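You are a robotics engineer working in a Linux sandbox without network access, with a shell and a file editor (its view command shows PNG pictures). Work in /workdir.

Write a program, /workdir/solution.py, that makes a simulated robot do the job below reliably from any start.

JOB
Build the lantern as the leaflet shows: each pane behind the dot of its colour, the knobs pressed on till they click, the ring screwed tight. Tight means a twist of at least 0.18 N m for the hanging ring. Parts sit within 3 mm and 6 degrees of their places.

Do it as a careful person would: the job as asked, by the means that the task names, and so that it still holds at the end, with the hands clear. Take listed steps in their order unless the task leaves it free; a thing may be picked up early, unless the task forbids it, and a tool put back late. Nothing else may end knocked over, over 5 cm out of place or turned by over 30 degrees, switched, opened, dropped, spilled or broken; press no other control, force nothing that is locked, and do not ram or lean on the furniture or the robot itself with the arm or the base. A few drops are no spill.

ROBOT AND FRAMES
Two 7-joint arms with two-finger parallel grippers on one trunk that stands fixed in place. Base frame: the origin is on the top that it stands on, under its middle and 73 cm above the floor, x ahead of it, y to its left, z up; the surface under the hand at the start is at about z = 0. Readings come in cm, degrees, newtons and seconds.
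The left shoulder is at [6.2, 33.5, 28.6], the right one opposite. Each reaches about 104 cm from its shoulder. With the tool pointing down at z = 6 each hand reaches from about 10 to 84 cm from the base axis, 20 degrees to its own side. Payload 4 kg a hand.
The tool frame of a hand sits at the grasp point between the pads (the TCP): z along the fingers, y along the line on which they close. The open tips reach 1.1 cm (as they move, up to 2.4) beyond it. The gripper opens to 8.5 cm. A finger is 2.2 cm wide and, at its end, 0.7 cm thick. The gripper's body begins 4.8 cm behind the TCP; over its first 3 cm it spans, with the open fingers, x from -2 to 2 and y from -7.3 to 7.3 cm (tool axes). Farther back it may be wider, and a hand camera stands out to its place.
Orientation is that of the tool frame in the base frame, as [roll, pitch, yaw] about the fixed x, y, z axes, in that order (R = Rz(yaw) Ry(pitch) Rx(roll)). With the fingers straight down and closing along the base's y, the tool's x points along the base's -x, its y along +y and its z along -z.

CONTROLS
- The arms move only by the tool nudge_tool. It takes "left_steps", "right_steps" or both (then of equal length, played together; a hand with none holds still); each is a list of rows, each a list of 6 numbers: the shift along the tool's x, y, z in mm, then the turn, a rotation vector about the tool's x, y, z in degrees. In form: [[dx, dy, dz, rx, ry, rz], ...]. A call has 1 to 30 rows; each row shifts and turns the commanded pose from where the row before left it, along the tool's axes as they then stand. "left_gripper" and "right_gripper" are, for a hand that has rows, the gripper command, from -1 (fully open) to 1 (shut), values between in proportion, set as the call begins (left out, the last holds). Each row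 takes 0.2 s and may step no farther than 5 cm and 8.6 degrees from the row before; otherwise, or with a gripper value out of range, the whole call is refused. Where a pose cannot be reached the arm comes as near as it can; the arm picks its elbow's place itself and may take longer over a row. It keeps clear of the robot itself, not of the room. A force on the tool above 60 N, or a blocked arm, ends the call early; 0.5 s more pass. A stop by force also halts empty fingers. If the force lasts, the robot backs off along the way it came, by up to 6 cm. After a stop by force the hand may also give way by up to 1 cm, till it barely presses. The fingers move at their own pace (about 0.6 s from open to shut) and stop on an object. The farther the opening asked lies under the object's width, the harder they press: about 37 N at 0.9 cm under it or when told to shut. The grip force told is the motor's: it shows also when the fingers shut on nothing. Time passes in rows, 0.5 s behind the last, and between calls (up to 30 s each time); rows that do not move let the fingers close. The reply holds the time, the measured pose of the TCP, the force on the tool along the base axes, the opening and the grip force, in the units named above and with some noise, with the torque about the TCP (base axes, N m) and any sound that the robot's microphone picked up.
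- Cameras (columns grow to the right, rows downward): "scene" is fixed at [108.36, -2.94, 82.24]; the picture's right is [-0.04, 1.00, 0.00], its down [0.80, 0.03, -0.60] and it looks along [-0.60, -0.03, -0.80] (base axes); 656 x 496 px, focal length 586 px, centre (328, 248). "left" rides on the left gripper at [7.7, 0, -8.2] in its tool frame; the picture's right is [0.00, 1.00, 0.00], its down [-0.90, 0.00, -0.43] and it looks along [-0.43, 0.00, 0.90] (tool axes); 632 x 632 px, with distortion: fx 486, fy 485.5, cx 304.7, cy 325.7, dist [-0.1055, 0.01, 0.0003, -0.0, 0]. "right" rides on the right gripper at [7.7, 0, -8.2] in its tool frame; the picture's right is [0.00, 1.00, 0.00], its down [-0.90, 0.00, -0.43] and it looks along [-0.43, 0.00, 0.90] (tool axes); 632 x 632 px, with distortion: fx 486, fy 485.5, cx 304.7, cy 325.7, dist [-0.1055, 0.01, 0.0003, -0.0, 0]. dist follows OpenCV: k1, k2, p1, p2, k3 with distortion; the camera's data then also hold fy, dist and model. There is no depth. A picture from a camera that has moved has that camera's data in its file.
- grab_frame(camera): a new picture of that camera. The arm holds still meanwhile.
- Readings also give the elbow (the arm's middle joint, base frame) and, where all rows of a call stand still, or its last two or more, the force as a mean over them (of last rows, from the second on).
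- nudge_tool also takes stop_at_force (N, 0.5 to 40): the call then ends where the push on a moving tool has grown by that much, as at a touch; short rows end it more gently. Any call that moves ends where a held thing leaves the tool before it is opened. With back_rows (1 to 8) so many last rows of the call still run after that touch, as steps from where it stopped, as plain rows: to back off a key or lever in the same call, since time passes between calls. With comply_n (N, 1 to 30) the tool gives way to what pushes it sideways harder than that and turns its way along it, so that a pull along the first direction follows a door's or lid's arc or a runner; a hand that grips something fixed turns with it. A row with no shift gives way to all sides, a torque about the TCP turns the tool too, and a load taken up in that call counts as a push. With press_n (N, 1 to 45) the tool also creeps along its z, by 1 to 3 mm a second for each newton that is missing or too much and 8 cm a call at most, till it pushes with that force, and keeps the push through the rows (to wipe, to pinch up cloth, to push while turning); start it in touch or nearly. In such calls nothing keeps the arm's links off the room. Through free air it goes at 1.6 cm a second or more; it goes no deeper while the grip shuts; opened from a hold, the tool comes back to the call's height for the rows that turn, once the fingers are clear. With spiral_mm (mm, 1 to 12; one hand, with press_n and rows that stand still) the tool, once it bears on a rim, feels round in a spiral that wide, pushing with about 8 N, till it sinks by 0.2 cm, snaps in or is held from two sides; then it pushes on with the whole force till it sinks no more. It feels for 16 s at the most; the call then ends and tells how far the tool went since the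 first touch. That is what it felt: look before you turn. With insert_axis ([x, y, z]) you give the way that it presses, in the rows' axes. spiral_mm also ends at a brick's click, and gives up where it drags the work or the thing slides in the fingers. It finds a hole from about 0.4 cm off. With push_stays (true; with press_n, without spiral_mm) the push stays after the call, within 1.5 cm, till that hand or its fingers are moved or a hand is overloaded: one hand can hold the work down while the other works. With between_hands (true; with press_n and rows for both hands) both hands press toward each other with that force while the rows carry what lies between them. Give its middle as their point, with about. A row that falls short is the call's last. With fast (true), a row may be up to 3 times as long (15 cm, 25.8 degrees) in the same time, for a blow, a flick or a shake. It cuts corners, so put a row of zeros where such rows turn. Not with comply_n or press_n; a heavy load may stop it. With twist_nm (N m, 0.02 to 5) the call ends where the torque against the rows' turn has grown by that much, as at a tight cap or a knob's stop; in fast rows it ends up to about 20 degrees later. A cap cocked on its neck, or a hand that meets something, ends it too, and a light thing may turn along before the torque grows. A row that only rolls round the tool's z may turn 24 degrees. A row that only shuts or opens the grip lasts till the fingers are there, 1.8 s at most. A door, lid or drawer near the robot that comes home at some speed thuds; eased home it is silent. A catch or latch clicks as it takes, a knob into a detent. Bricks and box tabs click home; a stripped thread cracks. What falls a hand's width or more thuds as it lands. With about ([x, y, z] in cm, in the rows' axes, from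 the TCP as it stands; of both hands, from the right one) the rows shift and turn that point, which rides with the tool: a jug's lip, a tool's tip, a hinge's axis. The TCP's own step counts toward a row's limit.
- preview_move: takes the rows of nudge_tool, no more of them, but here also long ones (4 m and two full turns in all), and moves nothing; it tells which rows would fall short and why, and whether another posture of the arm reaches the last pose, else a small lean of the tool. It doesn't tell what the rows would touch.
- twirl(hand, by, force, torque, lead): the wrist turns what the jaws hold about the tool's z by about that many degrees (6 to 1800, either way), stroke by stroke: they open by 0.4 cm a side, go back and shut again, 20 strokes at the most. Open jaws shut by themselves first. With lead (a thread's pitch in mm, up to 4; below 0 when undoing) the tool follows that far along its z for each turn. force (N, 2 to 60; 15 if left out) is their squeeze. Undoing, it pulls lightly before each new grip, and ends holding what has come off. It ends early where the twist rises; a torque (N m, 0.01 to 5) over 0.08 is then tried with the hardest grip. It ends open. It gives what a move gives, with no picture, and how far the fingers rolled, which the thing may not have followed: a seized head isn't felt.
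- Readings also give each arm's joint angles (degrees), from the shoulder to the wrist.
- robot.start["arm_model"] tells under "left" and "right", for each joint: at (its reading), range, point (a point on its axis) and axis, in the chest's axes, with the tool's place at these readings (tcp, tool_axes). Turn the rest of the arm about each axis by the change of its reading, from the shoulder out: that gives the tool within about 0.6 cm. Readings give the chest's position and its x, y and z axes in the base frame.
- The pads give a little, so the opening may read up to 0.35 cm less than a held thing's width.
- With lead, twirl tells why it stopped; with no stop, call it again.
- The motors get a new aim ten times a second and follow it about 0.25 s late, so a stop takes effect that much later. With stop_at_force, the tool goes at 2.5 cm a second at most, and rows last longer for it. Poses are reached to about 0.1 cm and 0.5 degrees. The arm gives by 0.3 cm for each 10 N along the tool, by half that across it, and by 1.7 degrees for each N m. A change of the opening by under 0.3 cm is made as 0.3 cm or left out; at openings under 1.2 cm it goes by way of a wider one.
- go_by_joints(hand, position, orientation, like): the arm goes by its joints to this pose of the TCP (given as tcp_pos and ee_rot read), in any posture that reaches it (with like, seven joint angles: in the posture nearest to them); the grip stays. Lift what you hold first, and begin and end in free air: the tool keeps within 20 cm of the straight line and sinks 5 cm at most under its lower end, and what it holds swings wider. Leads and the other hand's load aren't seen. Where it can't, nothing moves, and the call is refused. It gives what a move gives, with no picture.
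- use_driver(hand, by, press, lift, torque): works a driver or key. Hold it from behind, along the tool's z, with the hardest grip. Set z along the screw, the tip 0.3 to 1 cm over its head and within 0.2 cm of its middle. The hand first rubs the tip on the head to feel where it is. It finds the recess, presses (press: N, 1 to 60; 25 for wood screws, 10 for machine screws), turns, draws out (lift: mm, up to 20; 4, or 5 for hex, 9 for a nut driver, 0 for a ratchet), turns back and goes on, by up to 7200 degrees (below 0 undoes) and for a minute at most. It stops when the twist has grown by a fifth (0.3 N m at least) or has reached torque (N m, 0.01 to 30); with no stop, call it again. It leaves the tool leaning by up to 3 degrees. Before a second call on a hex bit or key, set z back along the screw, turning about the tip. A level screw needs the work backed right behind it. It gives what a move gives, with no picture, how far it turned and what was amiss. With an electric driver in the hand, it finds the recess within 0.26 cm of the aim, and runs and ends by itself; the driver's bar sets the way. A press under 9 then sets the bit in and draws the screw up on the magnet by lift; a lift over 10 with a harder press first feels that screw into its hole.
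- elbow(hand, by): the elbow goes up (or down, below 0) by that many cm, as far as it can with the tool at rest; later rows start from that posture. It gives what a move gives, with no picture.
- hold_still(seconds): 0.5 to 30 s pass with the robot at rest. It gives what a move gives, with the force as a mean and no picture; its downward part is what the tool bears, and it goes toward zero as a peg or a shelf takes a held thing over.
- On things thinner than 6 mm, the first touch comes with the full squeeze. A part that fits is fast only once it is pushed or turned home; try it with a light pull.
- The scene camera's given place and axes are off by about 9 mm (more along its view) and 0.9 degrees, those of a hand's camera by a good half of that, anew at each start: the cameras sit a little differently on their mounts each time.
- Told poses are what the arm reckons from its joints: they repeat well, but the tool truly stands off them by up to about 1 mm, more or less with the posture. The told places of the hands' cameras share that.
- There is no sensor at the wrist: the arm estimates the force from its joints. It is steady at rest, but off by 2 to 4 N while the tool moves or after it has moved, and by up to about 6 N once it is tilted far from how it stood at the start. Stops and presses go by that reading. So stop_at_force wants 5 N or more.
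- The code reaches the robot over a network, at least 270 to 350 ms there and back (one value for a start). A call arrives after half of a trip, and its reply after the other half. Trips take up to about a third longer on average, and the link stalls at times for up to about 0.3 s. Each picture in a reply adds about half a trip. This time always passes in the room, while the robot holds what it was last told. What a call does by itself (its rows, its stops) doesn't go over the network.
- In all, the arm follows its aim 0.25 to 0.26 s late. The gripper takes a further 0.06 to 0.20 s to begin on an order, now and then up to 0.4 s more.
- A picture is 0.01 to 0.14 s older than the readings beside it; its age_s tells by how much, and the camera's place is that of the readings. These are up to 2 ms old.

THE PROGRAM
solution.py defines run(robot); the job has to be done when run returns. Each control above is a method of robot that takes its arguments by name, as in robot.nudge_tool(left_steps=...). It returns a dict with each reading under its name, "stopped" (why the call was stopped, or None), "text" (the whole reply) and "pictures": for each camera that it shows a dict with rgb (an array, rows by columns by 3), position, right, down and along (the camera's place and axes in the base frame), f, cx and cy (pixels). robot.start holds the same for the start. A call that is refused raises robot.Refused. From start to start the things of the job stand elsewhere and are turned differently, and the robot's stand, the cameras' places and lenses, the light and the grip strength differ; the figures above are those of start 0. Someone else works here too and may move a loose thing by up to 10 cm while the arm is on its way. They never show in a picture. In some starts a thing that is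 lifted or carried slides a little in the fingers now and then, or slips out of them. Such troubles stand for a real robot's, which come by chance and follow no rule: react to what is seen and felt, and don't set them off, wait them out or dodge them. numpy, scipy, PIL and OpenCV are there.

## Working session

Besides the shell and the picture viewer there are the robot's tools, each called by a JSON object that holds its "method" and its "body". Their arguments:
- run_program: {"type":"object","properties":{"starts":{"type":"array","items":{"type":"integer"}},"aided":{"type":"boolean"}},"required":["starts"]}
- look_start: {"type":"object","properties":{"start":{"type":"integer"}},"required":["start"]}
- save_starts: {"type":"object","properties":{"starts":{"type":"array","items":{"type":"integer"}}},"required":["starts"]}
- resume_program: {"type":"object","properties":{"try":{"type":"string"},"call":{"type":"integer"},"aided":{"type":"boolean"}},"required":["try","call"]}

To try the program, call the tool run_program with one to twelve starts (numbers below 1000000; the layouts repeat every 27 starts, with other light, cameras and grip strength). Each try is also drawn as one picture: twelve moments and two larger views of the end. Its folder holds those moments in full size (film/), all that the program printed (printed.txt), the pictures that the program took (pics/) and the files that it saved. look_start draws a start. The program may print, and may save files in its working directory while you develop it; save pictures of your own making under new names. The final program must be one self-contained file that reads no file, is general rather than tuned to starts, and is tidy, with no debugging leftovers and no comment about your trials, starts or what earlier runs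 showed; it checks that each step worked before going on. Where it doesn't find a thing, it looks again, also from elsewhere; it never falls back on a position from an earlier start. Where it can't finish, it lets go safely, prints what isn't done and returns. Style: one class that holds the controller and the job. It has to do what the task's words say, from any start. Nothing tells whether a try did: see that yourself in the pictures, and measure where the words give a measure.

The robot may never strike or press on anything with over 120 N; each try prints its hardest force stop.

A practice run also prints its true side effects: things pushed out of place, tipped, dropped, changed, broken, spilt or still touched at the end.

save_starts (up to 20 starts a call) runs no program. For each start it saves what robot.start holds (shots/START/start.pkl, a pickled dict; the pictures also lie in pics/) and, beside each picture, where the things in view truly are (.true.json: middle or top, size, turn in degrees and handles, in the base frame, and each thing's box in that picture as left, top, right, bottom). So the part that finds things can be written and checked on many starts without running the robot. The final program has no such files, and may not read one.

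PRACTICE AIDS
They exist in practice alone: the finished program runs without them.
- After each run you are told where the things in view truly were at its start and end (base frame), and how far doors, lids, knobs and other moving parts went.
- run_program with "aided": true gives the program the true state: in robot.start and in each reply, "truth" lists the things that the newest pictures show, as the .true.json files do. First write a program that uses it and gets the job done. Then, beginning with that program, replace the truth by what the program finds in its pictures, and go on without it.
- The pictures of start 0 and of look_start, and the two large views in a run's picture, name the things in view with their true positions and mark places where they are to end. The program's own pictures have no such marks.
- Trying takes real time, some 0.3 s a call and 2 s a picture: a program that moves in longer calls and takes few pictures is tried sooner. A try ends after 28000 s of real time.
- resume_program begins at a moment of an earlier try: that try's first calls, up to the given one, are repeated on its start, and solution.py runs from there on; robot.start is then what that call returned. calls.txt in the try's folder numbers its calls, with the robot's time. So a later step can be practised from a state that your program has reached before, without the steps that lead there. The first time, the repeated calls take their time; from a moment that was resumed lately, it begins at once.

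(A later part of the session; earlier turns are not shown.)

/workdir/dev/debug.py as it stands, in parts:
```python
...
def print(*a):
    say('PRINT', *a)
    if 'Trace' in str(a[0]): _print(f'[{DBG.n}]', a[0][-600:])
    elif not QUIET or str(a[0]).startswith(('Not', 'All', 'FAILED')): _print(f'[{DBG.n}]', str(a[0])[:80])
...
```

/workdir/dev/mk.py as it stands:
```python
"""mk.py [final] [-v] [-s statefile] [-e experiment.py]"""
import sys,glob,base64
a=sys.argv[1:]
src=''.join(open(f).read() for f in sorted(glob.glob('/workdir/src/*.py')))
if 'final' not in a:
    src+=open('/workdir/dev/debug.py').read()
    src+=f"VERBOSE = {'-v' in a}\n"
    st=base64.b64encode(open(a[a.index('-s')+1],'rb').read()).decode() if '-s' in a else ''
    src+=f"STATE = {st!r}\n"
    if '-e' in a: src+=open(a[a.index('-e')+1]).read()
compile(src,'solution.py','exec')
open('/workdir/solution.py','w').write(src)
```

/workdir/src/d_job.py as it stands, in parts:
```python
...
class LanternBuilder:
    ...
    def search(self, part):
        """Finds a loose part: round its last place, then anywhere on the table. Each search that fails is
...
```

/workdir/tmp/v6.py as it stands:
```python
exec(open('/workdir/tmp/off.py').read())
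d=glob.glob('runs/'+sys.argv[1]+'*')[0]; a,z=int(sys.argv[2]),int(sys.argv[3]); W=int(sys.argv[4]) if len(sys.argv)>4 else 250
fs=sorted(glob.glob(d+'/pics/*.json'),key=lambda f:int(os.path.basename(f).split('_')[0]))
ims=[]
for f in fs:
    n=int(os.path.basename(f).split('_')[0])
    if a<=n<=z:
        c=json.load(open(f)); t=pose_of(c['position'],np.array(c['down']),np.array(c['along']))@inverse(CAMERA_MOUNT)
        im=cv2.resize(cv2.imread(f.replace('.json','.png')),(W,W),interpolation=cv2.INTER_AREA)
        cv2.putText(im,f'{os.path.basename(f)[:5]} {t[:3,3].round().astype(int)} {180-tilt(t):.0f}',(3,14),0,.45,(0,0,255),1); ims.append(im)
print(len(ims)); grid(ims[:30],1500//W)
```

```bash
cd /workdir && python3 - <<'E'
import glob,re,collections
C=collections.Counter()
for f in sorted(glob.glob('runs/0[123]*/log.txt')):
    last=None
    for l in open(f):
        m=re.search(r'= plan knob cost (\S+) (\w+) h (\S+) hold \[(.*?)\] axis \[(.*?)\]',l)
        if m: last=(m[3],' '.join(str(abs(round(float(x),1))) for x in m[4].split()),' '.join(str(abs(round(float(x),1))) for x in m[5].split()))
        if last and '= take knob' in l: C[last,'ok']+=1; last=None
        if last and ('knob: the fingers' in l): C[last,'miss']+=1; print(f,l.strip(),last); last=None
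for k,v in sorted(C.items()): print(k,v)
E
python3 tmp/v6.py 037_start50030 472 488 500
```

```text
runs/014_start0/log.txt [227] PRINT knob: the fingers missed it ('0.95', '0.0 0.0 2.8', '0.0 0.0 1.0')
runs/014_start0/log.txt [492] PRINT knob: the fingers met something ('0.95', '1.4 0.0 2.5', '0.7 0.0 0.7')
runs/014_start0/log.txt [508] PRINT knob: the fingers met something ('0.95', '1.1 0.0 2.5', '0.7 0.0 0.7')
runs/014_start0/log.txt [524] PRINT knob: the fingers met something ('0.95', '1.1 0.0 2.5', '0.7 0.0 0.7')
runs/014_start0/log.txt [540] PRINT knob: the fingers met something ('0.95', '1.1 0.0 2.5', '0.7 0.0 0.7')
runs/019_start72/log.txt [1076] PRINT knob: the fingers met something ('0.95', '0.9 0.0 1.9', '1.0 0.0 0.0')
runs/025_start121/log.txt [693] PRINT knob: the fingers met something ('0.95', '0.1 0.0 3.1', '0.3 0.0 1.0')
runs/026_start124/log.txt [460] PRINT knob: the fingers missed it ('0.95', '0.0 0.0 2.8', '0.0 0.0 1.0')
(('0.95', '0.0 0.0 2.8', '0.0 0.0 1.0'), 'miss') 2
(('0.95', '0.0 0.0 2.8', '0.0 0.0 1.0'), 'ok') 153
(('0.95', '0.1 0.0 2.9', '0.7 0.0 0.7'), 'ok') 52
(('0.95', '0.1 0.0 3.1', '0.3 0.0 1.0'), 'miss') 1
(('0.95', '0.2 0.0 1.9', '1.0 0.0 0.0'), 'ok') 1
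(('0.95', '0.2 0.0 2.6', '0.6 0.0 0.8'), 'ok') 2
(('0.95', '0.2 0.0 2.8', '0.3 0.0 1.0'), 'ok') 73
(('0.95', '0.2 0.0 3.1', '0.3 0.0 1.0'), 'ok') 2
(('0.95', '0.3 0.0 2.7', '0.5 0.0 0.9'), 'ok') 13
(('0.95', '0.4 0.0 2.6', '0.9 0.0 0.5'), 'ok') 1
(('0.95', '0.4 0.0 2.8', '0.0 0.0 1.0'), 'ok') 1
(('0.95', '0.5 0.0 2.4', '1.0 0.0 0.3'), 'ok') 2
(('0.95', '0.5 0.0 3.0', '0.5 0.0 0.9'), 'ok') 2
(('0.95', '0.6 0.0 1.9', '1.0 0.0 0.0'), 'ok') 2
(('0.95', '0.7 0.0 2.8', '0.3 0.0 1.0'), 'ok') 1
(('0.95', '0.9 0.0 1.9', '1.0 0.0 0.0'), 'miss') 1
(('0.95', '0.9 0.0 1.9', '1.0 0.0 0.0'), 'ok') 34
(('0.95', '0.9 0.0 1.9', '1.0 0.0 0.3'), 'ok') 7
(('0.95', '0.9 0.0 2.2', '1.0 0.0 0.0'), 'ok') 1
(('0.95', '0.9 0.0 2.4', '1.0 0.0 0.3'), 'ok') 12
(('0.95', '0.9 0.0 2.7', '0.5 0.0 0.9'), 'ok') 1
(('0.95', '1.0 0.0 2.8', '0.3 0.0 1.0'), 'ok') 1
(('0.95', '1.1 0.0 2.5', '0.7 0.0 0.7'), 'miss') 3
(('0.95', '1.1 0.0 2.5', '0.7 0.0 0.7'), 'ok') 1
(('0.95', '1.2 0.0 1.7', '0.9 0.0 0.5'), 'ok') 2
(('0.95', '1.2 0.0 2.4', '0.9 0.0 0.5'), 'ok') 1
(('0.95', '1.3 0.0 1.9', '1.0 0.0 0.3'), 'ok') 1
(('0.95', '1.4 0.0 1.9', '1.0 0.0 0.0'), 'ok') 1
(('0.95', '1.4 0.0 2.5', '0.7 0.0 0.7'), 'miss') 1
(('0.95', '1.7 0.0 1.9', '1.0 0.0 0.0'), 'ok') 3
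(('1.07', '0.0 1.1 1.9', '0.0 1.0 0.0'), 'ok') 4
(('1.07', '0.0 1.1 2.2', '0.0 1.0 0.0'), 'ok') 12
(('1.07', '0.0 1.1 2.2', '0.0 1.0 0.1'), 'ok') 1
(('1.07', '0.4 1.1 1.9', '0.0 1.0 0.0'), 'ok') 1
(('1.07', '0.4 1.1 2.2', '0.0 1.0 0.0'), 'ok') 1
(('1.07', '0.8 1.1 2.2', '0.0 1.0 0.0'), 'ok') 1
(('1.15', '0.0 0.0 3.0', '0.0 0.0 1.0'), 'ok') 3
(('1.15', '0.1 0.0 3.0', '0.7 0.0 0.7'), 'ok') 1
(('1.15', '0.3 0.0 3.3', '0.3 0.0 1.0'), 'ok') 2
(('1.15', '0.6 0.0 2.8', '0.9 0.0 0.5'), 'ok') 14
(('1.15', '0.6 0.0 2.9', '0.5 0.0 0.9'), 'ok') 2
(('1.15', '0.8 0.0 3.0', '0.7 0.0 0.7'), 'ok') 1
3
```

View /workdir/tmp/s.png

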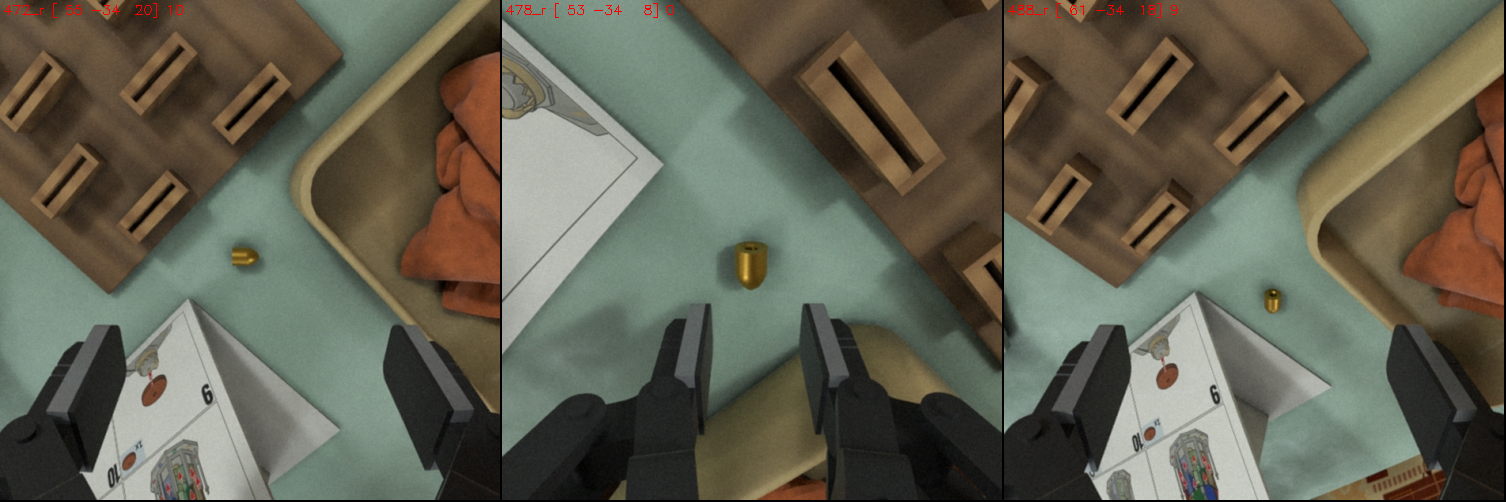

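```bash
cd /workdir && R=$(python3 - <<'E'
import glob,os
best={}
for d in sorted(glob.glob('runs/0[23]*')):
    st=[int(f.split('_')[-1][:-2]) for f in glob.glob(d+'/state_*.z')]
    if st and min(st)<80 and os.path.exists(d+'/log.pkl') and d[5:8] not in ('034','036'): best[int(d.split('start')[1])%27]=os.path.basename(d)
print(' '.join(best[k] for k in sorted(best)))
E
); echo $R | wc -w; echo $R > tmp/R.txt; set -- $R; (python3 tmp/t6.py "[2,3,4,7,8,9,10]" ${@:1:14} > tmp/a.txt 2>&1 &  python3 tmp/t6.py "[2,3,4,7,8,9,10]" ${@:15} > tmp/b.txt 2>&1; wait); cat tmp/a.txt tmp/b.txt | grep -cE "to seat"; cat tmp/a.txt tmp/b.txt | grep -E "^==|FAIL|SHOVE|^  |Error" | cut -c1-135
```

```text
27
262
== 024_start108
== 024_start109
  knob [ 79.72 -40.54   0.75] tilt 90.0 yaw -54.4 ax -144 cost 1.46 (place 0.46) right h 0.95 w 1.5 aside -0.00 lean 15->15 to lie  3.1
    knob [ 48.57 -13.53   0.75] tilt 90.0 yaw 65.6 ax -24 cost 5.03 (place 2.04) right h 1.15 w 1.5 aside 0.40 lean 30->60 to stand  5.
      knob [50.  16.4  0. ] tilt 0.0 yaw 90.0 ax 0 cost 0.55 (place 0.55) left h 0.95 w 1.5 aside -0.00 lean 0->0 to seat  3.0s
== 032_start1001
  candlestick [57.2 42.   0. ] tilt 0.0 yaw -180.0 ax 0 cost 0.44 (place 0.44) left h 6.85 w 2.66 aside 0.00 lean 0->0 to seat  1.2s
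  knob [60.8  0.8  0. ] tilt 0.0 yaw -157.5 ax 0 cost 0.55 (place 0.55) left h 0.95 w 1.5 aside 0.00 lean 0->0 to seat  2.2s
== 024_start111
  knob [59.6 -0.4  0. ] tilt 0.0 yaw -157.5 ax 0 cost 0.55 (place 0.55) right h 0.95 w 1.5 aside 0.00 lean 0->0 to seat  3.3s
  knob [ 59.95 -17.27   0.75] tilt 90.0 yaw 2.4 ax -88 cost 3.73 (place 0.92) right h 0.95 w 1.5 aside -0.75 lean 60->30 to seat  2.7s
== 032_start1030
== 024_start113
  knob [ 60.26 -17.68   0.75] tilt 90.0 yaw 7.0 ax -83 cost 3.69 (place 0.92) right h 0.95 w 1.5 aside -0.75 lean 60->30 to seat  3.2s
== 024_start114
  candle [54.4  8.8  0. ] tilt 0.0 yaw 67.5 ax 0 cost 0.00 (place 0.00) left h 3.9 w 2.0 aside 0.00 lean 0->0 to seat  0.8s
  knob [52.8  9.6  0. ] tilt 0.0 yaw 67.5 ax 0 cost 0.55 (place 0.55) left h 0.95 w 1.5 aside 0.00 lean 0->0 to seat  2.5s
   onward right [59.   12.95 13.96] tilt 132.3 yaw 0.0 ax 90 strain 0.00 gaps 0.86 0.84 seat cost 0.33 giver [59.47 17.31 12.3 ] tilt 1
== 024_start115
  knob [ 80.02 -40.42   0.75] tilt 90.0 yaw -46.2 ax -136 cost 1.23 (place 0.23) right h 0.95 w 1.5 aside -0.00 lean 15->15 to lie  2.1
    knob [ 46.82 -14.78   0.75] tilt 90.0 yaw 43.8 ax -46 cost 4.08 (place 1.14) right h 0.95 w 1.5 aside -0.75 lean 45->45 to seat  3.
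== 024_start116
   onward right [ 59.   -15.05  22.96] tilt 132.3 yaw 0.0 ax 90 strain 0.00 gaps 0.82 0.80 seat cost 0.28 giver [ 59.   -10.36  21.04] 
== 024_start117
  knob [ 79.87 -42.52   0.75] tilt 90.0 yaw -144.0 ax 126 cost 3.67 (place 0.92) right h 0.95 w 1.5 aside -0.75 lean 60->30 to seat  4.
== 032_start1063
== 032_start1064
   onward right [59.53 13.09 13.96] tilt 132.3 yaw 30.0 ax 120 strain 0.04 gaps 0.82 0.80 seat cost 0.43 giver [57.18 17.15 12.04] tilt
== 024_start120
  knob [62.4 -8.8  0. ] tilt 0.0 yaw -180.0 ax 0 cost 0.55 (place 0.55) right h 0.95 w 1.5 aside 0.00 lean 0->0 to seat  2.8s
   onward right [59.   -1.05 22.96] tilt 132.3 yaw 0.0 ax 90 strain 0.00 gaps 0.86 0.82 seat cost 0.44 giver [59.57  3.47 21.09] tilt 1
== 032_start1066
  knob [50.71 14.15  0.75] tilt 90.0 yaw -102.7 ax 167 cost 3.89 (place 1.14) right h 0.95 w 1.5 aside -0.75 lean 45->45 to seat  4.4s
  knob [50.69 14.7   0.75] tilt 90.0 yaw -74.6 ax -165 cost 4.83 (place 1.14) right h 0.95 w 1.5 aside -0.75 lean 45->45 to seat  2.4s
== 032_start1040
  knob [50.71 14.99  0.75] tilt 90.0 yaw -100.6 ax 169 cost 3.89 (place 1.14) right h 0.95 w 1.5 aside -0.75 lean 45->45 to seat  5.5s
   onward right [59.53 13.09 13.96] tilt 132.3 yaw 30.0 ax 120 strain 0.04 gaps 0.87 0.83 seat cost 0.44 giver [57.8  17.29 12.1 ] tilt
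== 032_start1014
  knob [ 60.9  -17.71   0.75] tilt 90.0 yaw 15.3 ax -75 cost 3.89 (place 1.14) right h 0.95 w 1.5 aside -0.75 lean 45->45 to seat  6.0s
  knob [ 60.62 -17.83   0.75] tilt 90.0 yaw 31.1 ax -59 cost 4.02 (place 1.14) right h 0.95 w 1.5 aside -0.75 lean 45->45 to seat  5.1s
== 032_start1069
  candlestick [59.2 -7.2  0. ] tilt 0.0 yaw 2.5 ax 0 cost 0.44 (place 0.44) right h 6.85 w 2.66 aside 0.00 lean 0->0 to seat  0.8s
  knob [ 79.68 -43.03   0.75] tilt 90.0 yaw -154.9 ax 115 cost 3.89 (place 1.14) right h 0.95 w 1.5 aside -0.75 lean 45->45 to seat  4.
== 032_start1070
  knob [61.6   2.26  0.75] tilt 90.0 yaw 20.8 ax -69 cost 3.89 (place 1.14) right h 0.95 w 1.5 aside -0.75 lean 45->45 to seat  3.6s
== 026_start126
== 026_start127
   onward right [ 59.   -15.05  13.96] tilt 132.3 yaw 0.0 ax 90 strain 0.00 gaps 0.81 0.71 seat cost 0.25 giver [ 59.41 -10.39  11.99] 
== 032_start1073
== 026_start129
  knob [60.4  1.6  0. ] tilt 0.0 yaw -180.0 ax 0 cost 0.55 (place 0.55) left h 0.95 w 1.5 aside 0.00 lean 0->0 to seat  2.7s
== 032_start130
== 026_start131
== 026_start132
  knob [50.67 14.42  0.75] tilt 90.0 yaw -109.8 ax 160 cost 3.89 (place 1.14) right h 0.95 w 1.5 aside -0.75 lean 45->45 to seat  3.5s
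  knob [50.62 14.31  0.75] tilt 90.0 yaw -115.8 ax 154 cost 3.89 (place 1.14) right h 0.95 w 1.5 aside -0.75 lean 45->45 to seat  3.5s
  knob [ 79.67 -41.83   0.75] tilt 90.0 yaw -155.3 ax 115 cost 3.89 (place 1.14) right h 0.95 w 1.5 aside -0.75 lean 45->45 to seat  2.
   onward right [59.   12.95 13.96] tilt 132.3 yaw 0.0 ax 90 strain 0.00 gaps 0.84 0.82 seat cost 0.24 giver [59.   17.32 12.37] tilt 1
== 026_start133
   onward right [59.   -1.05 13.96] tilt 132.3 yaw 0.0 ax 90 strain 0.00 gaps 0.82 0.80 seat cost 0.3 giver [59.    3.64 12.04] tilt 12
== 032_start1079
  candlestick [60.49 -4.07  2.7 ] tilt 90.0 yaw 155.2 ax 65 cost 4.37 (place 1.03) left h 6.85 w 2.66 aside 0.40 lean 60->30 to seat  2
  knob [50.2  13.86  0.75] tilt 90.0 yaw -118.6 ax 151 cost 3.89 (place 1.14) right h 0.95 w 1.5 aside -0.75 lean 45->45 to seat  4.5s
```

```bash
cd /workdir && python3 dev/mk.py final && cp solution.py tmp/final_038.py && cp -r src tmp/src_bak_038 && awk 'length>120' solution.py | wc -l && diff tmp/final_037.py solution.py
```

```text
0
697c697
<     and how high the boards do if their edges are taken generously."""
---
>     how far the bulky ones are away, and how high the boards stand if their edges are taken generously."""
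714c714
<         heights[patch] = leaflet_heights(GRID[patch]) if layer('paper', 0)[patch].mean() > 0.2 else 12.0
---
>         heights[patch] = leaflet_heights(GRID[patch]) if layer('paper', 0)[patch].mean() > 0.2 else 8.5
715a716
>                            space=ndimage.distance_transform_edt(heights < 2) * CELL,
1443a1445
>                 room += min(self.table.space[cells(corners)].min(), 10)
1465,1466c1467,1468
<         """Goals on bare table within easy reach of a hand: for a part to stand, or to lie as it did at
<         its origin, but turned so that the hand can come at it aslant from its top."""
---
>         """Goals on bare table, within easy reach of a hand and away from bulky things: for a part to stand,
>         or to lie as it did at its origin, but turned so that the hand can come at it aslant from its top."""
1474c1476,1477
<         merit -= 0.05 * np.linalg.norm(GRID - origin[:3, 3], axis=-1)
---
>         cramped = 3 * ramp(self.table.space, size + 9, size + 4)
>         merit -= cramped + 0.05 * np.linalg.norm(GRID - origin[:3, 3], axis=-1)
1479c1482,1483
<             return min(strain(arm, tool) + 3 * ramp(gap(gripper(4), tool, points), 1.5, 0), 3)
---
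>             blocked = ramp(gap(gripper(4), tool, points), 1.5, 0) + (headroom(gripper(4), tool, self.table.heights) < 0)
>             return min(strain(arm, tool) + 3 * blocked, 3)
1490c1494,1495
<                 goals.append(seat(None, kind, pose, toll=0.05 * len(goals) if upright else awkwardness(pose)))
---
>                 toll = cramped[cells(point)] + (0.05 * len(goals) if upright else awkwardness(pose))
>                 goals.append(seat(None, kind, pose, toll=toll))
```

{"method": "run_program", "body": {"starts": [50030,50036,50037,50038,50039,50040,50041,50042,50043,50044,50045,50046]}}

```text
start 50030: the program ran to its end; ended at 1956 s after 720 calls; force stops 0; side effects: none; picture: runs/039_start50030/film.png
truly, at the start (base frame, cm): lantern frame middle [46.5, -2.0, 7.6], turned 19.0 degrees; lantern candlestick middle [40.9, 8.9, 2.5], turned 35.0 degrees; drip pan middle [41.2, 20.7, 1.4], turned -113.0 degrees; lantern candle middle [29.6, 14.1, 3.3], turned -166.0 degrees; red lantern pane middle [65.2, -19.0, 6.8], turned 135.0 degrees; yellow lantern pane middle [66.0, -28.0, 6.8], turned 135.0 degrees; green lantern pane middle [67.2, -12.7, 6.8], turned 135.0 degrees; blue lantern pane middle [72.3, -26.0, 6.8], turned 135.0 degrees; red lantern pane middle [57.0, -27.2, 6.8], turned 135.0 degrees; yellow lantern pane middle [74.2, -19.8, 6.8], turned 135.0 degrees; green lantern pane middle [59.0, -20.9, 6.8], turned 135.0 degrees; blue lantern pane middle [64.1, -34.2, 6.8], turned 135.0 degrees; lantern roof middle [14.4, 16.8, 5.0], turned -155.0 degrees; lantern crown middle [37.2, 27.3, 1.7], turned 133.0 degrees; smoke hood middle [21.9, 32.0, 1.4], turned -64.0 degrees; acorn knob middle [69.6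, -6.7, 1.9], turned 135.0 degrees
truly, at the end (base frame, cm): lantern frame middle [46.6, -2.0, 7.6], turned 19.0 degrees; green lantern pane middle [50.6, -6.7, 7.8], turned -139.0 degrees; blue lantern pane middle [52.8, -2.5, 7.8], turned 86.0 degrees; red lantern pane middle [51.2, 2.0, 7.8], turned 131.0 degrees; lantern roof middle [46.6, -2.0, 18.1], turned -72.0 degrees; lantern crown middle [46.6, -2.0, 18.8], turned -43.0 degrees; smoke hood middle [46.6, -2.0, 20.8], turned 130.0 degrees; acorn knob middle [53.8, -5.6, 15.3], turned -4.0 degrees; acorn knob middle [39.3, 1.6, 15.3], turned 131.0 degrees; acorn knob middle [50.1, 5.2, 15.3], turned 61.0 degrees; acorn knob middle [43.0, -9.3, 15.3], turned -98.0 degrees; hanging ring middle [46.5, -2.0, 23.6], turned -118.0 degrees
candlestick: it is out of reach
candlestick: it is not where it was seen before
All parts are fitted.

start 50036: the program ran to its end; ended at 1776 s after 664 calls; force stops 0; side effects: none; picture: runs/039_start50036/film.png
truly, at the start (base frame, cm): lantern frame middle [44.9, -10.8, 7.6], turned 63.0 degrees; lantern candlestick middle [45.4, 10.9, 4.6], turned -2.0 degrees; drip pan middle [56.8, 10.4, 1.4], turned 88.0 degrees; lantern candle middle [40.1, 12.5, 3.3], turned -42.0 degrees; red lantern pane middle [47.7, -34.5, 6.8], turned 90.0 degrees; yellow lantern pane middle [41.9, -41.5, 6.8], turned 90.0 degrees; green lantern pane middle [53.5, -31.5, 6.8], turned 90.0 degrees; blue lantern pane middle [47.7, -44.5, 6.8], turned 90.0 degrees; red lantern pane middle [36.1, -34.5, 6.8], turned 90.0 degrees; yellow lantern pane middle [53.5, -41.5, 6.8], turned 90.0 degrees; green lantern pane middle [41.9, -31.5, 6.8], turned 90.0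 degrees; blue lantern pane middle [36.1, -44.5, 6.8], turned 90.0 degrees; lantern roof middle [38.4, 29.2, 5.0], turned -85.0 degrees; lantern crown middle [57.9, 39.3, 0.9], turned -41.0 degrees; smoke hood middle [54.7, 24.7, 1.4], turned 44.0 degrees; acorn knob middle [61.4, -27.4, 1.6], turned 108.0 degrees
truly, at the end (base frame, cm): lantern frame middle [44.9, -10.7, 7.6], turned 63.0 degrees; red lantern pane middle [44.5, -16.9, 7.8], turned -5.0 degrees; yellow lantern pane middle [49.0, -15.4, 7.8], turned 40.0 degrees; blue lantern pane middle [40.2, -14.8, 7.8], turned -50.0 degrees; green lantern pane middle [51.1, -11.2, 7.8], turned 85.0 degrees; lantern roof middle [44.9, -10.7, 18.1], turned 152.0 degrees; lantern crown middle [45.0, -10.7, 18.8], turned 71.0 degrees; smoke hood middle [44.9, -10.7, 20.8], turned 169.0 degrees; acorn knob middle [42.4, -3.0, 15.3], turned 178.0 degrees; acorn knob middle [52.7, -8.2, 15.3], turned -127.0 degrees; acorn knob middle [47.5, -18.5, 15.3], turned -94.0 degrees; acorn knob middle [37.2, -13.3, 15.3], turned -78.0 degrees; hanging ring middle [44.9, -10.7, 23.6], turned 62.0 degrees; orange t-shirt middle [17.4, -55.8, 3.7], its own corners (two of the hem, then the upper outer ends) [[24.1, -55.6, 0.8], [18.5, -56.0, 0.8], [14.1, -46.3, 0.7], [22.8, -63.5, 0.7]], the middle of its top edge [7.0, -54.7, 0.8], 21% lying open; small wash basket middle [17.0, -54.8, 3.3], turned 90.0 degrees
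smoke hood: it is not where it was seen before
All parts are fitted.

start 50037: the program ran to its end; ended at 1977 s after 734 calls; force stops 0; side effects: none; picture: runs/039_start50037/film.png
truly, at the start (base frame, cm): lantern frame middle [46.5, -6.9, 7.6], turned 122.0 degrees; lantern candlestick middle [33.6, 15.8, 4.6], turned 10.0 degrees; drip pan middle [37.9, 21.1, 1.4], turned 135.0 degrees; lantern candle middle [33.4, 6.8, 1.0], turned -135.0 degrees; red lantern pane middle [64.9, -19.3, 6.8], turned 135.0 degrees; yellow lantern pane middle [65.8, -28.4, 6.8], turned 135.0 degrees; green lantern pane middle [66.9, -13.1, 6.8], turned 135.0 degrees; blue lantern pane middle [72.0, -26.4, 6.8], turned 135.0 degrees; red lantern pane middle [56.7, -27.5, 6.8], turned 135.0 degrees; yellow lantern pane middle [74.0, -20.1, 6.8], turned 135.0 degrees; green lantern pane middle [58.7, -21.3, 6.8], turned 135.0 degrees; blue lantern pane middle [63.8, -34.6, 6.8], turned 135.0 degrees; lantern roof middle [16.7, 20.1, 5.0], turned 25.0 degrees; lantern crown middle [31.8, 27.3, 1.7], turned 135.0 degrees; smoke hood middle [29.1, 34.6, 1.4], turned 133.0 degrees; acorn knob middle [69.4, -7.1, 1.9], turned 135.0 degrees
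truly, at the end (base frame, cm): lantern frame middle [46.6, -6.8, 7.6], turned 121.0 degrees; green lantern pane middle [50.4, -1.9, 7.8], turned -36.0 degrees; blue lantern pane middle [47.6, -12.9, 7.8], turned 9.0 degrees; red lantern pane middle [51.6, -10.5, 7.8], turned -127.0 degrees; yellow lantern pane middle [52.7, -5.8, 7.8], turned -81.0 degrees; blue lantern pane middle [45.8, -0.7, 7.8], turned -171.0 degrees; lantern roof middle [46.6, -6.8, 18.1], turned 120.0 degrees; lantern crown middle [46.7, -6.8, 18.8], turned 14.0 degrees; smoke hood middle [46.7, -6.8, 20.8], turned -36.0 degrees; acorn knob middle [44.7, -14.7, 15.3], turned -82.0 degrees; acorn knob middle [54.5, -8.7, 15.3], turned -163.0 degrees; acorn knob middle [48.6, 1.1, 15.3], turned -138.0 degrees; hanging ring middle [46.6, -6.8, 23.6], turned 145.0 degrees
green pane: something is in the way: stopped in row 3 (right hand): the held thing left the tool; the commanded pose is now the measured one
All parts are fitted.

start 50038: the program ran to its end; ended at 2120 s after 801 calls; force stops 0; side effects: none; picture: runs/039_start50038/film.png
truly, at the start (base frame, cm): lantern frame middle [51.1, -0.9, 7.6], turned -35.0 degrees; lantern candlestick middle [33.0, 11.9, 4.6], turned -22.0 degrees; drip pan middle [41.5, 16.5, 1.4], turned 124.0 degrees; lantern candle middle [29.6, 7.7, 3.3], turned 124.0 degrees; red lantern pane middle [65.5, -18.4, 6.8], turned 136.0 degrees; yellow lantern pane middle [66.4, -27.4, 6.8], turned 136.0 degrees; green lantern pane middle [67.4, -12.2, 6.8], turned 136.0 degrees; blue lantern pane middle [72.6, -25.4, 6.8], turned 136.0 degrees; red lantern pane middle [57.3, -26.7, 6.8], turned 136.0 degrees; yellow lantern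 pane middle [74.5, -19.2, 6.8], turned 136.0 degrees; green lantern pane middle [59.3, -20.4, 6.8], turned 136.0 degrees; blue lantern pane middle [64.5, -33.7, 6.8], turned 136.0 degrees; lantern roof middle [15.1, 15.2, 5.0], turned 129.0 degrees; lantern crown middle [36.1, 21.5, 1.7], turned 41.0 degrees; smoke hood middle [23.8, 29.3, 1.4], turned 18.0 degrees; acorn knob middle [69.8, -6.1, 1.9], turned 136.0 degrees
truly, at the end (base frame, cm): lantern frame middle [51.2, -0.9, 7.6], turned -35.0 degrees; red lantern pane middle [57.2, -2.3, 7.8], turned 78.0 degrees; blue lantern pane middle [54.5, -6.1, 7.8], turned -148.0 degrees; yellow lantern pane middle [56.4, 2.5, 7.8], turned -58.0 degrees; lantern roof middle [51.2, -0.9, 18.1], turned 54.0 degrees; lantern crown middle [51.2, -0.9, 18.8], turned 121.0 degrees; smoke hood middle [51.1, -0.9, 20.8], turned -148.0 degrees; acorn knob middle [49.8, 7.1, 15.3], turned -70.0 degrees; acorn knob middle [52.6, -8.9, 15.3], turned -80.0 degrees; acorn knob middle [43.2, -2.3, 15.3], turned 170.0 degrees; acorn knob middle [59.1, 0.5, 15.3], turned -174.0 degrees; hanging ring middle [51.2, -0.9, 23.6], turned -106.0 degrees; lantern leaflet middle [27.2, -24.3, 13.3], turned 136.0 degrees
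knob: it does not sit right
knob: it is out of reach
smoke hood: something is in the way: stopped in row 12 (left hand): the held thing left the tool; the commanded pose is now the measured one
All parts are fitted.

start 50039: the program ran to its end; ended at 1889 s after 717 calls; force stops 0; side effects: none; picture: runs/039_start50039/film.png
truly, at the start (base frame, cm): lantern frame middle [47.1, -8.1, 7.6], turned 101.0 degrees; lantern candlestick middle [49.2, 10.4, 4.6], turned 114.0 degrees; drip pan middle [58.3, 13.7, 1.4], turned 91.0 degrees; lantern candle middle [44.5, 16.4, 3.3], turned 171.0 degrees; red lantern pane middle [47.7, -34.5, 6.8], turned 90.0 degrees; yellow lantern pane middle [41.9, -41.5, 6.8], turned 90.0 degrees; green lantern pane middle [53.5, -31.5, 6.8], turned 90.0 degrees; blue lantern pane middle [47.7, -44.5, 6.8], turned 90.0 degrees; red lantern pane middle [36.1, -34.5, 6.8], turned 90.0 degrees; yellow lantern pane middle [53.5, -41.5, 6.8], turned 90.0 degrees; green lantern pane middle [41.9, -31.5, 6.8], turned 90.0 degrees; blue lantern pane middle [36.1, -44.5, 6.8], turned 90.0 degrees; lantern roof middle [41.3, 34.2, 5.0], turned -35.0 degrees; lantern crown middle [59.7, 29.2, 1.7], turned -75.0 degrees; smoke hood middle [56.6, 37.5, 1.1], turned 170.0 degrees; acorn knob middle [59.5, -29.0, 1.9], turned 90.0 degrees
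truly, at the end (base frame, cm): lantern frame middle [47.1, -8.1, 7.6], turned 101.0 degrees; red lantern pane middle [43.7, -2.9, 7.8], turned -145.0 degrees; green lantern pane middle [52.3, -4.7, 7.8], turned 124.0 degrees; blue lantern pane middle [46.0, -14.2, 7.8], turned -11.0 degrees; red lantern pane middle [50.6, -13.2, 7.8], turned 35.0 degrees; yellow lantern pane middle [53.2, -9.2, 7.8], turned 79.0 degrees; green lantern pane middle [42.0, -11.5, 7.8], turned 124.0 degrees; blue lantern pane middle [48.4, -2.0, 7.8], turned 169.0 degrees; lantern roof middle [47.1, -8.1, 18.1], turned 101.0 degrees; lantern crown middle [47.2, -8.1, 18.8], turned -82.0 degrees; smoke hood middle [47.2, -8.1, 20.8], turned -38.0 degrees; acorn knob middle [53.9, -12.6, 15.3], turned -146.0 degrees; acorn knob middle [42.7, -14.8, 15.3], turned 21.0 degrees; acorn knob middle [51.6, -1.3, 15.3], turned -104.0 degrees; hanging ring middle [47.1, -8.1, 23.6], turned 151.0 degrees; orange t-shirt middle [17.4, -55.8, 3.7], its own corners (two of the hem, then the upper outer ends) [[24.1, -55.6, 0.8], [18.5, -56.0, 0.8], [14.1, -46.3, 0.7], [22.8, -63.5, 0.7]], the middle of its top edge [7.0, -54.7, 0.8], 21% lying open
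knob: a swing was cut short: stopped (right hand): the held thing left the tool; the commanded pose is now the measured one
All parts are fitted.

start 50040: the program ran to its end; ended at 1853 s after 700 calls; force stops 0; side effects: none; picture: runs/039_start50040/film.png
truly, at the start (base frame, cm): lantern frame middle [44.5, -2.4, 7.6], turned -32.0 degrees; lantern candlestick middle [36.9, 13.4, 4.6], turned 13.0 degrees; drip pan middle [39.6, 20.9, 1.4], turned 135.0 degrees; lantern candle middle [31.5, 21.1, 3.3], turned -13.0 degrees; red lantern pane middle [65.2, -19.0, 6.8], turned 135.0 degrees; yellow lantern pane middle [66.0, -28.0, 6.8], turned 135.0 degrees; green lantern pane middle [67.2, -12.7, 6.8], turned 135.0 degrees; blue lantern pane middle [72.3, -26.0, 6.8], turned 135.0 degrees; red lantern pane middle [57.0, -27.2, 6.8], turned 135.0 degrees; yellow lantern pane middle [74.2, -19.8, 6.8], turned 135.0 degrees; green lantern pane middle [59.0, -20.9, 6.8], turned 135.0 degrees; blue lantern pane middle [64.1, -34.2, 6.8], turned 135.0 degrees; lantern roof middle [13.8, 14.1, 5.0], turned -133.0 degrees; lantern crown middle [21.9, 26.6, 1.7], turned 108.0 degrees; smoke hood middle [29.1, 34.6, 1.4], turned -26.0 degrees; acorn knob middle [69.6, -6.7, 1.9], turned 135.0 degrees
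truly, at the end (base frame, cm): lantern frame middle [44.5, -2.4, 7.6], turned -32.0 degrees; red lantern pane middle [38.4, -1.4, 7.8], turned -99.0 degrees; yellow lantern pane middle [39.5, -6.1, 7.8], turned -54.0 degrees; yellow lantern pane middle [49.5, 1.2, 7.8], turned -54.0 degrees; green lantern pane middle [45.6, 3.6, 7.8], turned -9.0 degrees; blue lantern pane middle [40.9, 2.6, 7.8], turned -144.0 degrees; lantern roof middle [44.5, -2.4, 18.1], turned 147.0 degrees; lantern crown middle [44.6, -2.5, 18.8], turned -46.0 degrees; smoke hood middle [44.6, -2.5, 20.8], turned 139.0 degrees; acorn knob middle [52.4, -0.6, 15.3], turned -10.0 degrees; acorn knob middle [46.4, -10.3, 15.3], turned -161.0 degrees; acorn knob middle [36.6, -4.3, 15.3], turned 71.0 degrees; acorn knob middle [42.7, 5.5, 15.3], turned 124.0 degrees; hanging ring middle [44.5, -2.4, 23.6], turned -97.0 degrees
knob: it is not where it was seen before
All parts are fitted.

start 50041: the program ran to its end; ended at 1712 s after 651 calls; force stops 0; side effects: none; picture: runs/039_start50041/film.png
truly, at the start (base frame, cm): lantern frame middle [48.9, 6.5, 7.6], turned 51.0 degrees; lantern candlestick middle [32.7, 11.5, 4.6], turned -127.0 degrees; drip pan middle [39.6, 20.9, 1.4], turned 135.0 degrees; lantern candle middle [27.9, 13.2, 3.3], turned -129.0 degrees; red lantern pane middle [65.2, -19.0, 6.8], turned 135.0 degrees; yellow lantern pane middle [66.0, -28.0, 6.8], turned 135.0 degrees; green lantern pane middle [67.2, -12.7, 6.8], turned 135.0 degrees; blue lantern pane middle [72.3, -26.0, 6.8], turned 135.0 degrees; red lantern pane middle [57.0, -27.2, 6.8], turned 135.0 degrees; yellow lantern pane middle [74.2, -19.8, 6.8], turned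 135.0 degrees; green lantern pane middle [59.0, -20.9, 6.8], turned 135.0 degrees; blue lantern pane middle [64.1, -34.2, 6.8], turned 135.0 degrees; lantern roof middle [15.3, 18.7, 5.0], turned 162.0 degrees; lantern crown middle [31.7, 25.3, 1.7], turned 148.0 degrees; smoke hood middle [20.1, 40.4, 0.6], turned -136.0 degrees; acorn knob middle [69.6, -6.7, 1.9], turned 135.0 degrees
truly, at the end (base frame, cm): lantern frame middle [49.0, 6.5, 7.6], turned 51.0 degrees; red lantern pane middle [50.8, 12.5, 7.8], turned 164.0 degrees; yellow lantern pane middle [52.1, 1.2, 7.8], turned 29.0 degrees; green lantern pane middle [54.9, 4.8, 7.8], turned -106.0 degrees; blue lantern pane middle [54.5, 9.5, 7.8], turned -61.0 degrees; lantern roof middle [49.0, 6.5, 18.1], turned -129.0 degrees; lantern crown middle [49.1, 6.6, 18.8], turned -144.0 degrees; smoke hood middle [49.1, 6.5, 20.8], turned 42.0 degrees; acorn knob middle [49.9, -1.5, 15.3], turned 141.0 degrees; acorn knob middle [41.0, 5.6, 15.3], turned -171.0 degrees; acorn knob middle [48.1, 14.6, 15.3], turned 51.0 degrees; acorn knob middle [57.1, 7.4, 15.3], turned -149.0 degrees; hanging ring middle [49.0, 6.5, 23.6], turned -107.0 degrees
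All parts are fitted.

start 50042: the program ran to its end; ended at 1832 s after 675 calls; force stops 0; side effects: none; picture: runs/039_start50042/film.png
truly, at the start (base frame, cm): lantern frame middle [48.6, -1.0, 7.6], turned -19.0 degrees; lantern candlestick middle [32.8, 18.3, 4.6], turned 56.0 degrees; drip pan middle [41.5, 19.4, 1.4], turned 131.0 degrees; lantern candle middle [30.7, 9.2, 3.3], turned 131.0 degrees; red lantern pane middle [65.2, -19.0, 6.8], turned 135.0 degrees; yellow lantern pane middle [66.0, -28.0, 6.8], turned 135.0 degrees; green lantern pane middle [67.2, -12.7, 6.8], turned 135.0 degrees; blue lantern pane middle [72.3, -26.0, 6.8], turned 135.0 degrees; red lantern pane middle [57.0, -27.2, 6.8], turned 135.0 degrees; yellow lantern pane middle [74.2, -19.8, 6.8], turned 135.0 degrees; green lantern pane middle [59.0, -20.9, 6.8], turned 135.0 degrees; blue lantern pane middle [64.1, -34.2, 6.8], turned 135.0 degrees; lantern roof middle [18.5, 14.4, 5.0], turned -140.0 degrees; lantern crown middle [21.9, 40.5, 0.9], turned 95.0 degrees; smoke hood middle [27.0, 26.7, 1.4], turned 19.0 degrees; acorn knob middle [70.2, -5.3, 1.5], turned -159.0 degrees
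truly, at the end (base frame, cm): lantern frame middle [48.6, -1.0, 7.6], turned -18.0 degrees; red lantern pane middle [54.7, -0.5, 7.8], turned -86.0 degrees; green lantern pane middle [48.1, 5.1, 7.8], turned -176.0 degrees; yellow lantern pane middle [52.6, 3.7, 7.8], turned 139.0 degrees; blue lantern pane middle [53.3, -5.1, 7.8], turned -131.0 degrees; lantern roof middle [48.6, -1.0, 18.1], turned -19.0 degrees; lantern crown middle [48.6, -1.0, 18.8], turned -96.0 degrees; smoke hood middle [48.5, -1.0, 20.8], turned -97.0 degrees; acorn knob middle [41.4, -4.7, 15.3], turned -135.0 degrees; acorn knob middle [45.0, 6.2, 15.3], turned 139.0 degrees; acorn knob middle [52.2, -8.2, 15.3], turned -159.0 degrees; acorn knob middle [55.8, 2.6, 15.3], turned -123.0 degrees; hanging ring middle [48.6, -1.0, 23.6], turned 157.0 degrees
All parts are fitted.

start 50043: the program ran to its end; ended at 1808 s after 671 calls; force stops 0; side effects: none; picture: runs/039_start50043/film.png
truly, at the start (base frame, cm): lantern frame middle [48.0, -5.5, 7.6], turned 4.0 degrees; lantern candlestick middle [48.8, 17.2, 4.6], turned -7.0 degrees; drip pan middle [58.7, 12.1, 1.4], turned -3.0 degrees; lantern candle middle [44.3, 9.5, 3.3], turned -72.0 degrees; red lantern pane middle [47.7, -34.5, 6.8], turned 90.0 degrees; yellow lantern pane middle [41.9, -41.5, 6.8], turned 90.0 degrees; green lantern pane middle [53.5, -31.5, 6.8], turned 90.0 degrees; blue lantern pane middle [47.7, -44.5, 6.8], turned 90.0 degrees; red lantern pane middle [36.1, -34.5, 6.8], turned 90.0 degrees; yellow lantern pane middle [53.5, -41.5, 6.8], turned 90.0 degrees; green lantern pane middle [41.9, -31.5, 6.8], turned 90.0 degrees; blue lantern pane middle [36.1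, -44.5, 6.8], turned 90.0 degrees; lantern roof middle [35.0, 31.8, 4.9], turned -159.0 degrees; lantern crown middle [37.6, 18.2, 1.7], turned -64.0 degrees; smoke hood middle [53.7, 34.9, 1.4], turned -157.0 degrees; acorn knob middle [59.5, -29.0, 1.9], turned 90.0 degrees
truly, at the end (base frame, cm): lantern frame middle [48.0, -5.5, 7.6], turned 3.0 degrees; yellow lantern pane middle [46.0, -11.3, 7.8], turned 161.0 degrees; red lantern pane middle [53.6, -2.7, 7.8], turned -64.0 degrees; yellow lantern pane middle [50.1, 0.4, 7.8], turned 161.0 degrees; green lantern pane middle [50.8, -11.0, 7.8], turned -154.0 degrees; blue lantern pane middle [53.9, -7.4, 7.8], turned 71.0 degrees; lantern roof middle [48.0, -5.5, 18.1], turned -87.0 degrees; lantern crown middle [48.1, -5.5, 18.8], turned 0.0 degrees; smoke hood middle [48.1, -5.5, 20.8], turned -34.0 degrees; acorn knob middle [42.0, -0.1, 15.3], turned 3.0 degrees; acorn knob middle [54.1, -10.8, 15.3], turned -50.0 degrees; acorn knob middle [42.7, -11.5, 15.3], turned -154.0 degrees; acorn knob middle [53.4, 0.6, 15.3], turned 17.0 degrees; hanging ring middle [48.0, -5.5, 23.6], turned 132.0 degrees; orange t-shirt middle [17.4, -55.8, 3.7], its own corners (two of the hem, then the upper outer ends) [[24.1, -55.6, 0.8], [18.5, -56.0, 0.8], [14.1, -46.3, 0.7], [22.9, -63.5, 0.7]], the middle of its top edge [7.1, -54.7, 0.8], 21% lying open; small wash basket middle [17.0, -54.8, 3.3], turned 90.0 degrees
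All parts are fitted.

start 50044: the program ran to its end; ended at 2276 s after 799 calls; force stops 0; side effects: none; picture: runs/039_start50044/film.png
truly, at the start (base frame, cm): lantern frame middle [45.5, -2.4, 7.6], turned 168.0 degrees; lantern candlestick middle [30.1, 17.5, 4.6], turned 21.0 degrees; drip pan middle [39.6, 20.9, 1.4], turned 135.0 degrees; lantern candle middle [29.6, 10.0, 3.3], turned 135.0 degrees; red lantern pane middle [65.2, -19.0, 6.8], turned 135.0 degrees; yellow lantern pane middle [66.0, -28.0, 6.8], turned 135.0 degrees; green lantern pane middle [67.2, -12.7, 6.8], turned 135.0 degrees; blue lantern pane middle [72.3, -26.0, 6.8], turned 135.0 degrees; red lantern pane middle [57.0, -27.2, 6.8], turned 135.0 degrees; yellow lantern pane middle [74.2, -19.8, 6.8], turned 135.0 degrees; green lantern pane middle [59.0, -20.9, 6.8], turned 135.0 degrees; blue lantern pane middle [64.1, -34.2, 6.8], turned 135.0 degrees; lantern roof middle [11.7, 16.8, 5.0], turned -136.0 degrees; lantern crown middle [26.7, 24.4, 1.7], turned 28.0 degrees; smoke hood middle [21.4, 29.1, 1.4], turned -150.0 degrees; acorn knob middle [69.6, -6.7, 1.9], turned 135.0 degrees
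truly, at the end (base frame, cm): lantern frame middle [50.0, 4.1, 7.6], turned 167.0 degrees; red lantern pane middle [56.1, 5.2, 7.8], turned 100.0 degrees; blue lantern pane middle [55.1, 0.6, 7.8], turned -125.0 degrees; lantern roof middle [50.0, 4.1, 18.1], turned 167.0 degrees; lantern crown middle [49.9, 4.1, 18.8], turned -47.0 degrees; smoke hood middle [50.0, 4.1, 20.8], turned 98.0 degrees; acorn knob middle [45.6, 10.9, 15.3], turned 4.0 degrees; acorn knob middle [54.3, -2.7, 15.3], turned -53.0 degrees; acorn knob middle [56.8, 8.4, 15.3], turned 83.0 degrees; acorn knob middle [43.1, -0.2, 15.3], turned -168.0 degrees; hanging ring middle [50.0, 4.1, 23.6], turned -102.0 degrees
candlestick: something is in the way: stopped in row 5 (left hand): the held thing left the tool; the commanded pose is now the measured one
candle: it is not where it was seen before
candle: the fingers met something
candle: the fingers met something
All parts are fitted.

start 50045: the program ran to its end; ended at 2133 s after 785 calls; force stops 0; side effects: none; picture: runs/039_start50045/film.png
truly, at the start (base frame, cm): lantern frame middle [46.5, -1.4, 7.6], turned -14.0 degrees; lantern candlestick middle [33.4, 13.1, 4.6], turned -102.0 degrees; drip pan middle [39.1, 22.7, 1.4], turned 37.0 degrees; lantern candle middle [27.5, 7.7, 3.3], turned 162.0 degrees; red lantern pane middle [64.9, -18.2, 6.8], turned 137.0 degrees; yellow lantern pane middle [66.1, -27.2, 6.8], turned 137.0 degrees; green lantern pane middle [66.6, -11.9, 6.8], turned 137.0 degrees; blue lantern pane middle [72.3, -24.9, 6.8], turned 137.0 degrees; red lantern pane middle [57.0, -26.7, 6.8], turned 137.0 degrees; yellow lantern pane middle [74.0, -18.6, 6.8], turned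 137.0 degrees; green lantern pane middle [58.8, -20.4, 6.8], turned 137.0 degrees; blue lantern pane middle [64.4, -33.5, 6.8], turned 137.0 degrees; lantern roof middle [13.4, 17.6, 5.0], turned 26.0 degrees; lantern crown middle [20.6, 38.7, 0.9], turned 149.0 degrees; smoke hood middle [26.0, 30.3, 1.4], turned -126.0 degrees; acorn knob middle [68.9, -5.7, 1.9], turned 137.0 degrees
truly, at the end (base frame, cm): lantern frame middle [46.5, -1.4, 7.6], turned -14.0 degrees; red lantern pane middle [52.6, -0.5, 7.8], turned -82.0 degrees; green lantern pane middle [47.4, -7.5, 7.8], turned 8.0 degrees; blue lantern pane middle [51.6, -5.1, 7.8], turned -127.0 degrees; yellow lantern pane middle [50.2, 3.6, 7.8], turned -37.0 degrees; green lantern pane middle [45.6, 4.7, 7.8], turned -172.0 degrees; lantern roof middle [46.5, -1.4, 18.1], turned -105.0 degrees; lantern crown middle [46.6, -1.4, 18.8], turned 179.0 degrees; smoke hood middle [46.6, -1.4, 20.8], turned 123.0 degrees; acorn knob middle [50.7, -8.3, 15.3], turned -174.0 degrees; acorn knob middle [39.6, -5.6, 15.3], turned -26.0 degrees; acorn knob middle [42.4, 5.5, 15.3], turned 56.0 degrees; acorn knob middle [53.5, 2.8, 15.3], turned -120.0 degrees; hanging ring middle [46.5, -1.4, 23.6], turned 141.0 degrees
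blue pane: something is in the way: stopped in row 4 (right hand): the held thing left the tool; the commanded pose is now the measured one
roof: it is out of reach
crown: something is in the way: stopped in row 6 (left hand): the held thing left the tool; the commanded pose is now the measured one
All parts are fitted.

start 50046: the program ran to its end; ended at 1901 s after 710 calls; force stops 0; side effects: none; picture: runs/039_start50046/film.png
truly, at the start (base frame, cm): lantern frame middle [46.9, -11.4, 7.6], turned -79.0 degrees; lantern candlestick middle [49.5, 11.2, 4.6], turned 90.0 degrees; drip pan middle [57.8, 11.8, 1.4], turned 90.0 degrees; lantern candle middle [43.0, 11.2, 3.3], turned 90.0 degrees; red lantern pane middle [48.0, -34.4, 6.8], turned 92.0 degrees; yellow lantern pane middle [42.5, -41.6, 6.8], turned 92.0 degrees; green lantern pane middle [53.7, -31.2, 6.8], turned 92.0 degrees; blue lantern pane middle [48.4, -44.4, 6.8], turned 92.0 degrees; red lantern pane middle [36.4, -34.8, 6.8], turned 92.0 degrees; yellow lantern pane middle [54.1, -41.2, 6.8], turned 92.0 degrees; green lantern pane middle [42.1, -31.6, 6.8], turned 92.0 degrees; blue lantern pane middle [36.8, -44.8, 6.8], turned 92.0 degrees; lantern roof middle [43.7, 26.1, 5.0], turned -85.0 degrees; lantern crown middle [57.8, 20.5, 1.7], turned 90.0 degrees; smoke hood middle [58.0, 33.6, 1.4], turned -79.0 degrees; acorn knob middle [59.6, -28.5, 1.9], turned 92.0 degrees
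truly, at the end (base frame, cm): lantern frame middle [46.9, -11.4, 7.6], turned -79.0 degrees; red lantern pane middle [50.3, -16.5, 7.8], turned 33.0 degrees; green lantern pane middle [41.7, -14.7, 7.8], turned -57.0 degrees; blue lantern pane middle [45.7, -17.4, 7.8], turned -12.0 degrees; yellow lantern pane middle [53.0, -12.6, 7.8], turned 78.0 degrees; lantern roof middle [46.9, -11.4, 18.1], turned -170.0 degrees; lantern crown middle [47.0, -11.4, 18.8], turned 157.0 degrees; smoke hood middle [47.0, -11.4, 20.8], turned -93.0 degrees; acorn knob middle [40.2, -6.8, 15.3], turned -4.0 degrees; acorn knob middle [53.6, -16.0, 15.3], turned -175.0 degrees; acorn knob middle [42.3, -18.0, 15.3], turned -105.0 degrees; acorn knob middle [51.5, -4.7, 15.3], turned 126.0 degrees; hanging ring middle [46.9, -11.4, 23.6], turned -124.0 degrees; orange t-shirt middle [17.4, -55.8, 3.7], its own corners (two of the hem, then the upper outer ends) [[24.1, -55.6, 0.8], [18.5, -56.0, 0.8], [14.1, -46.3, 0.7], [22.9, -63.5, 0.7]], the middle of its top edge [7.1, -54.7, 0.8], 21% lying open; small wash basket middle [17.0, -54.8, 3.3], turned 90.0 degrees
All parts are fitted.
```

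```bash
cd /workdir && python3 tmp/v5.py "{50030:(46.6,-2),50036:(44.9,-10.7),50037:(46.6,-6.8),50038:(51.2,-.9),50039:(47.1,-8.1),50040:(44.5,-2.4),50041:(49,6.5),50042:(48.6,-1),50043:(48,-5.5),50044:(50,4.1),50045:(46.5,-1.4),50046:(46.9,-11.4)}" 039 && cp tmp/s.png tmp/s1.png; python3 tmp/v6.py 039_start50044 80 290
```

```text
39
```

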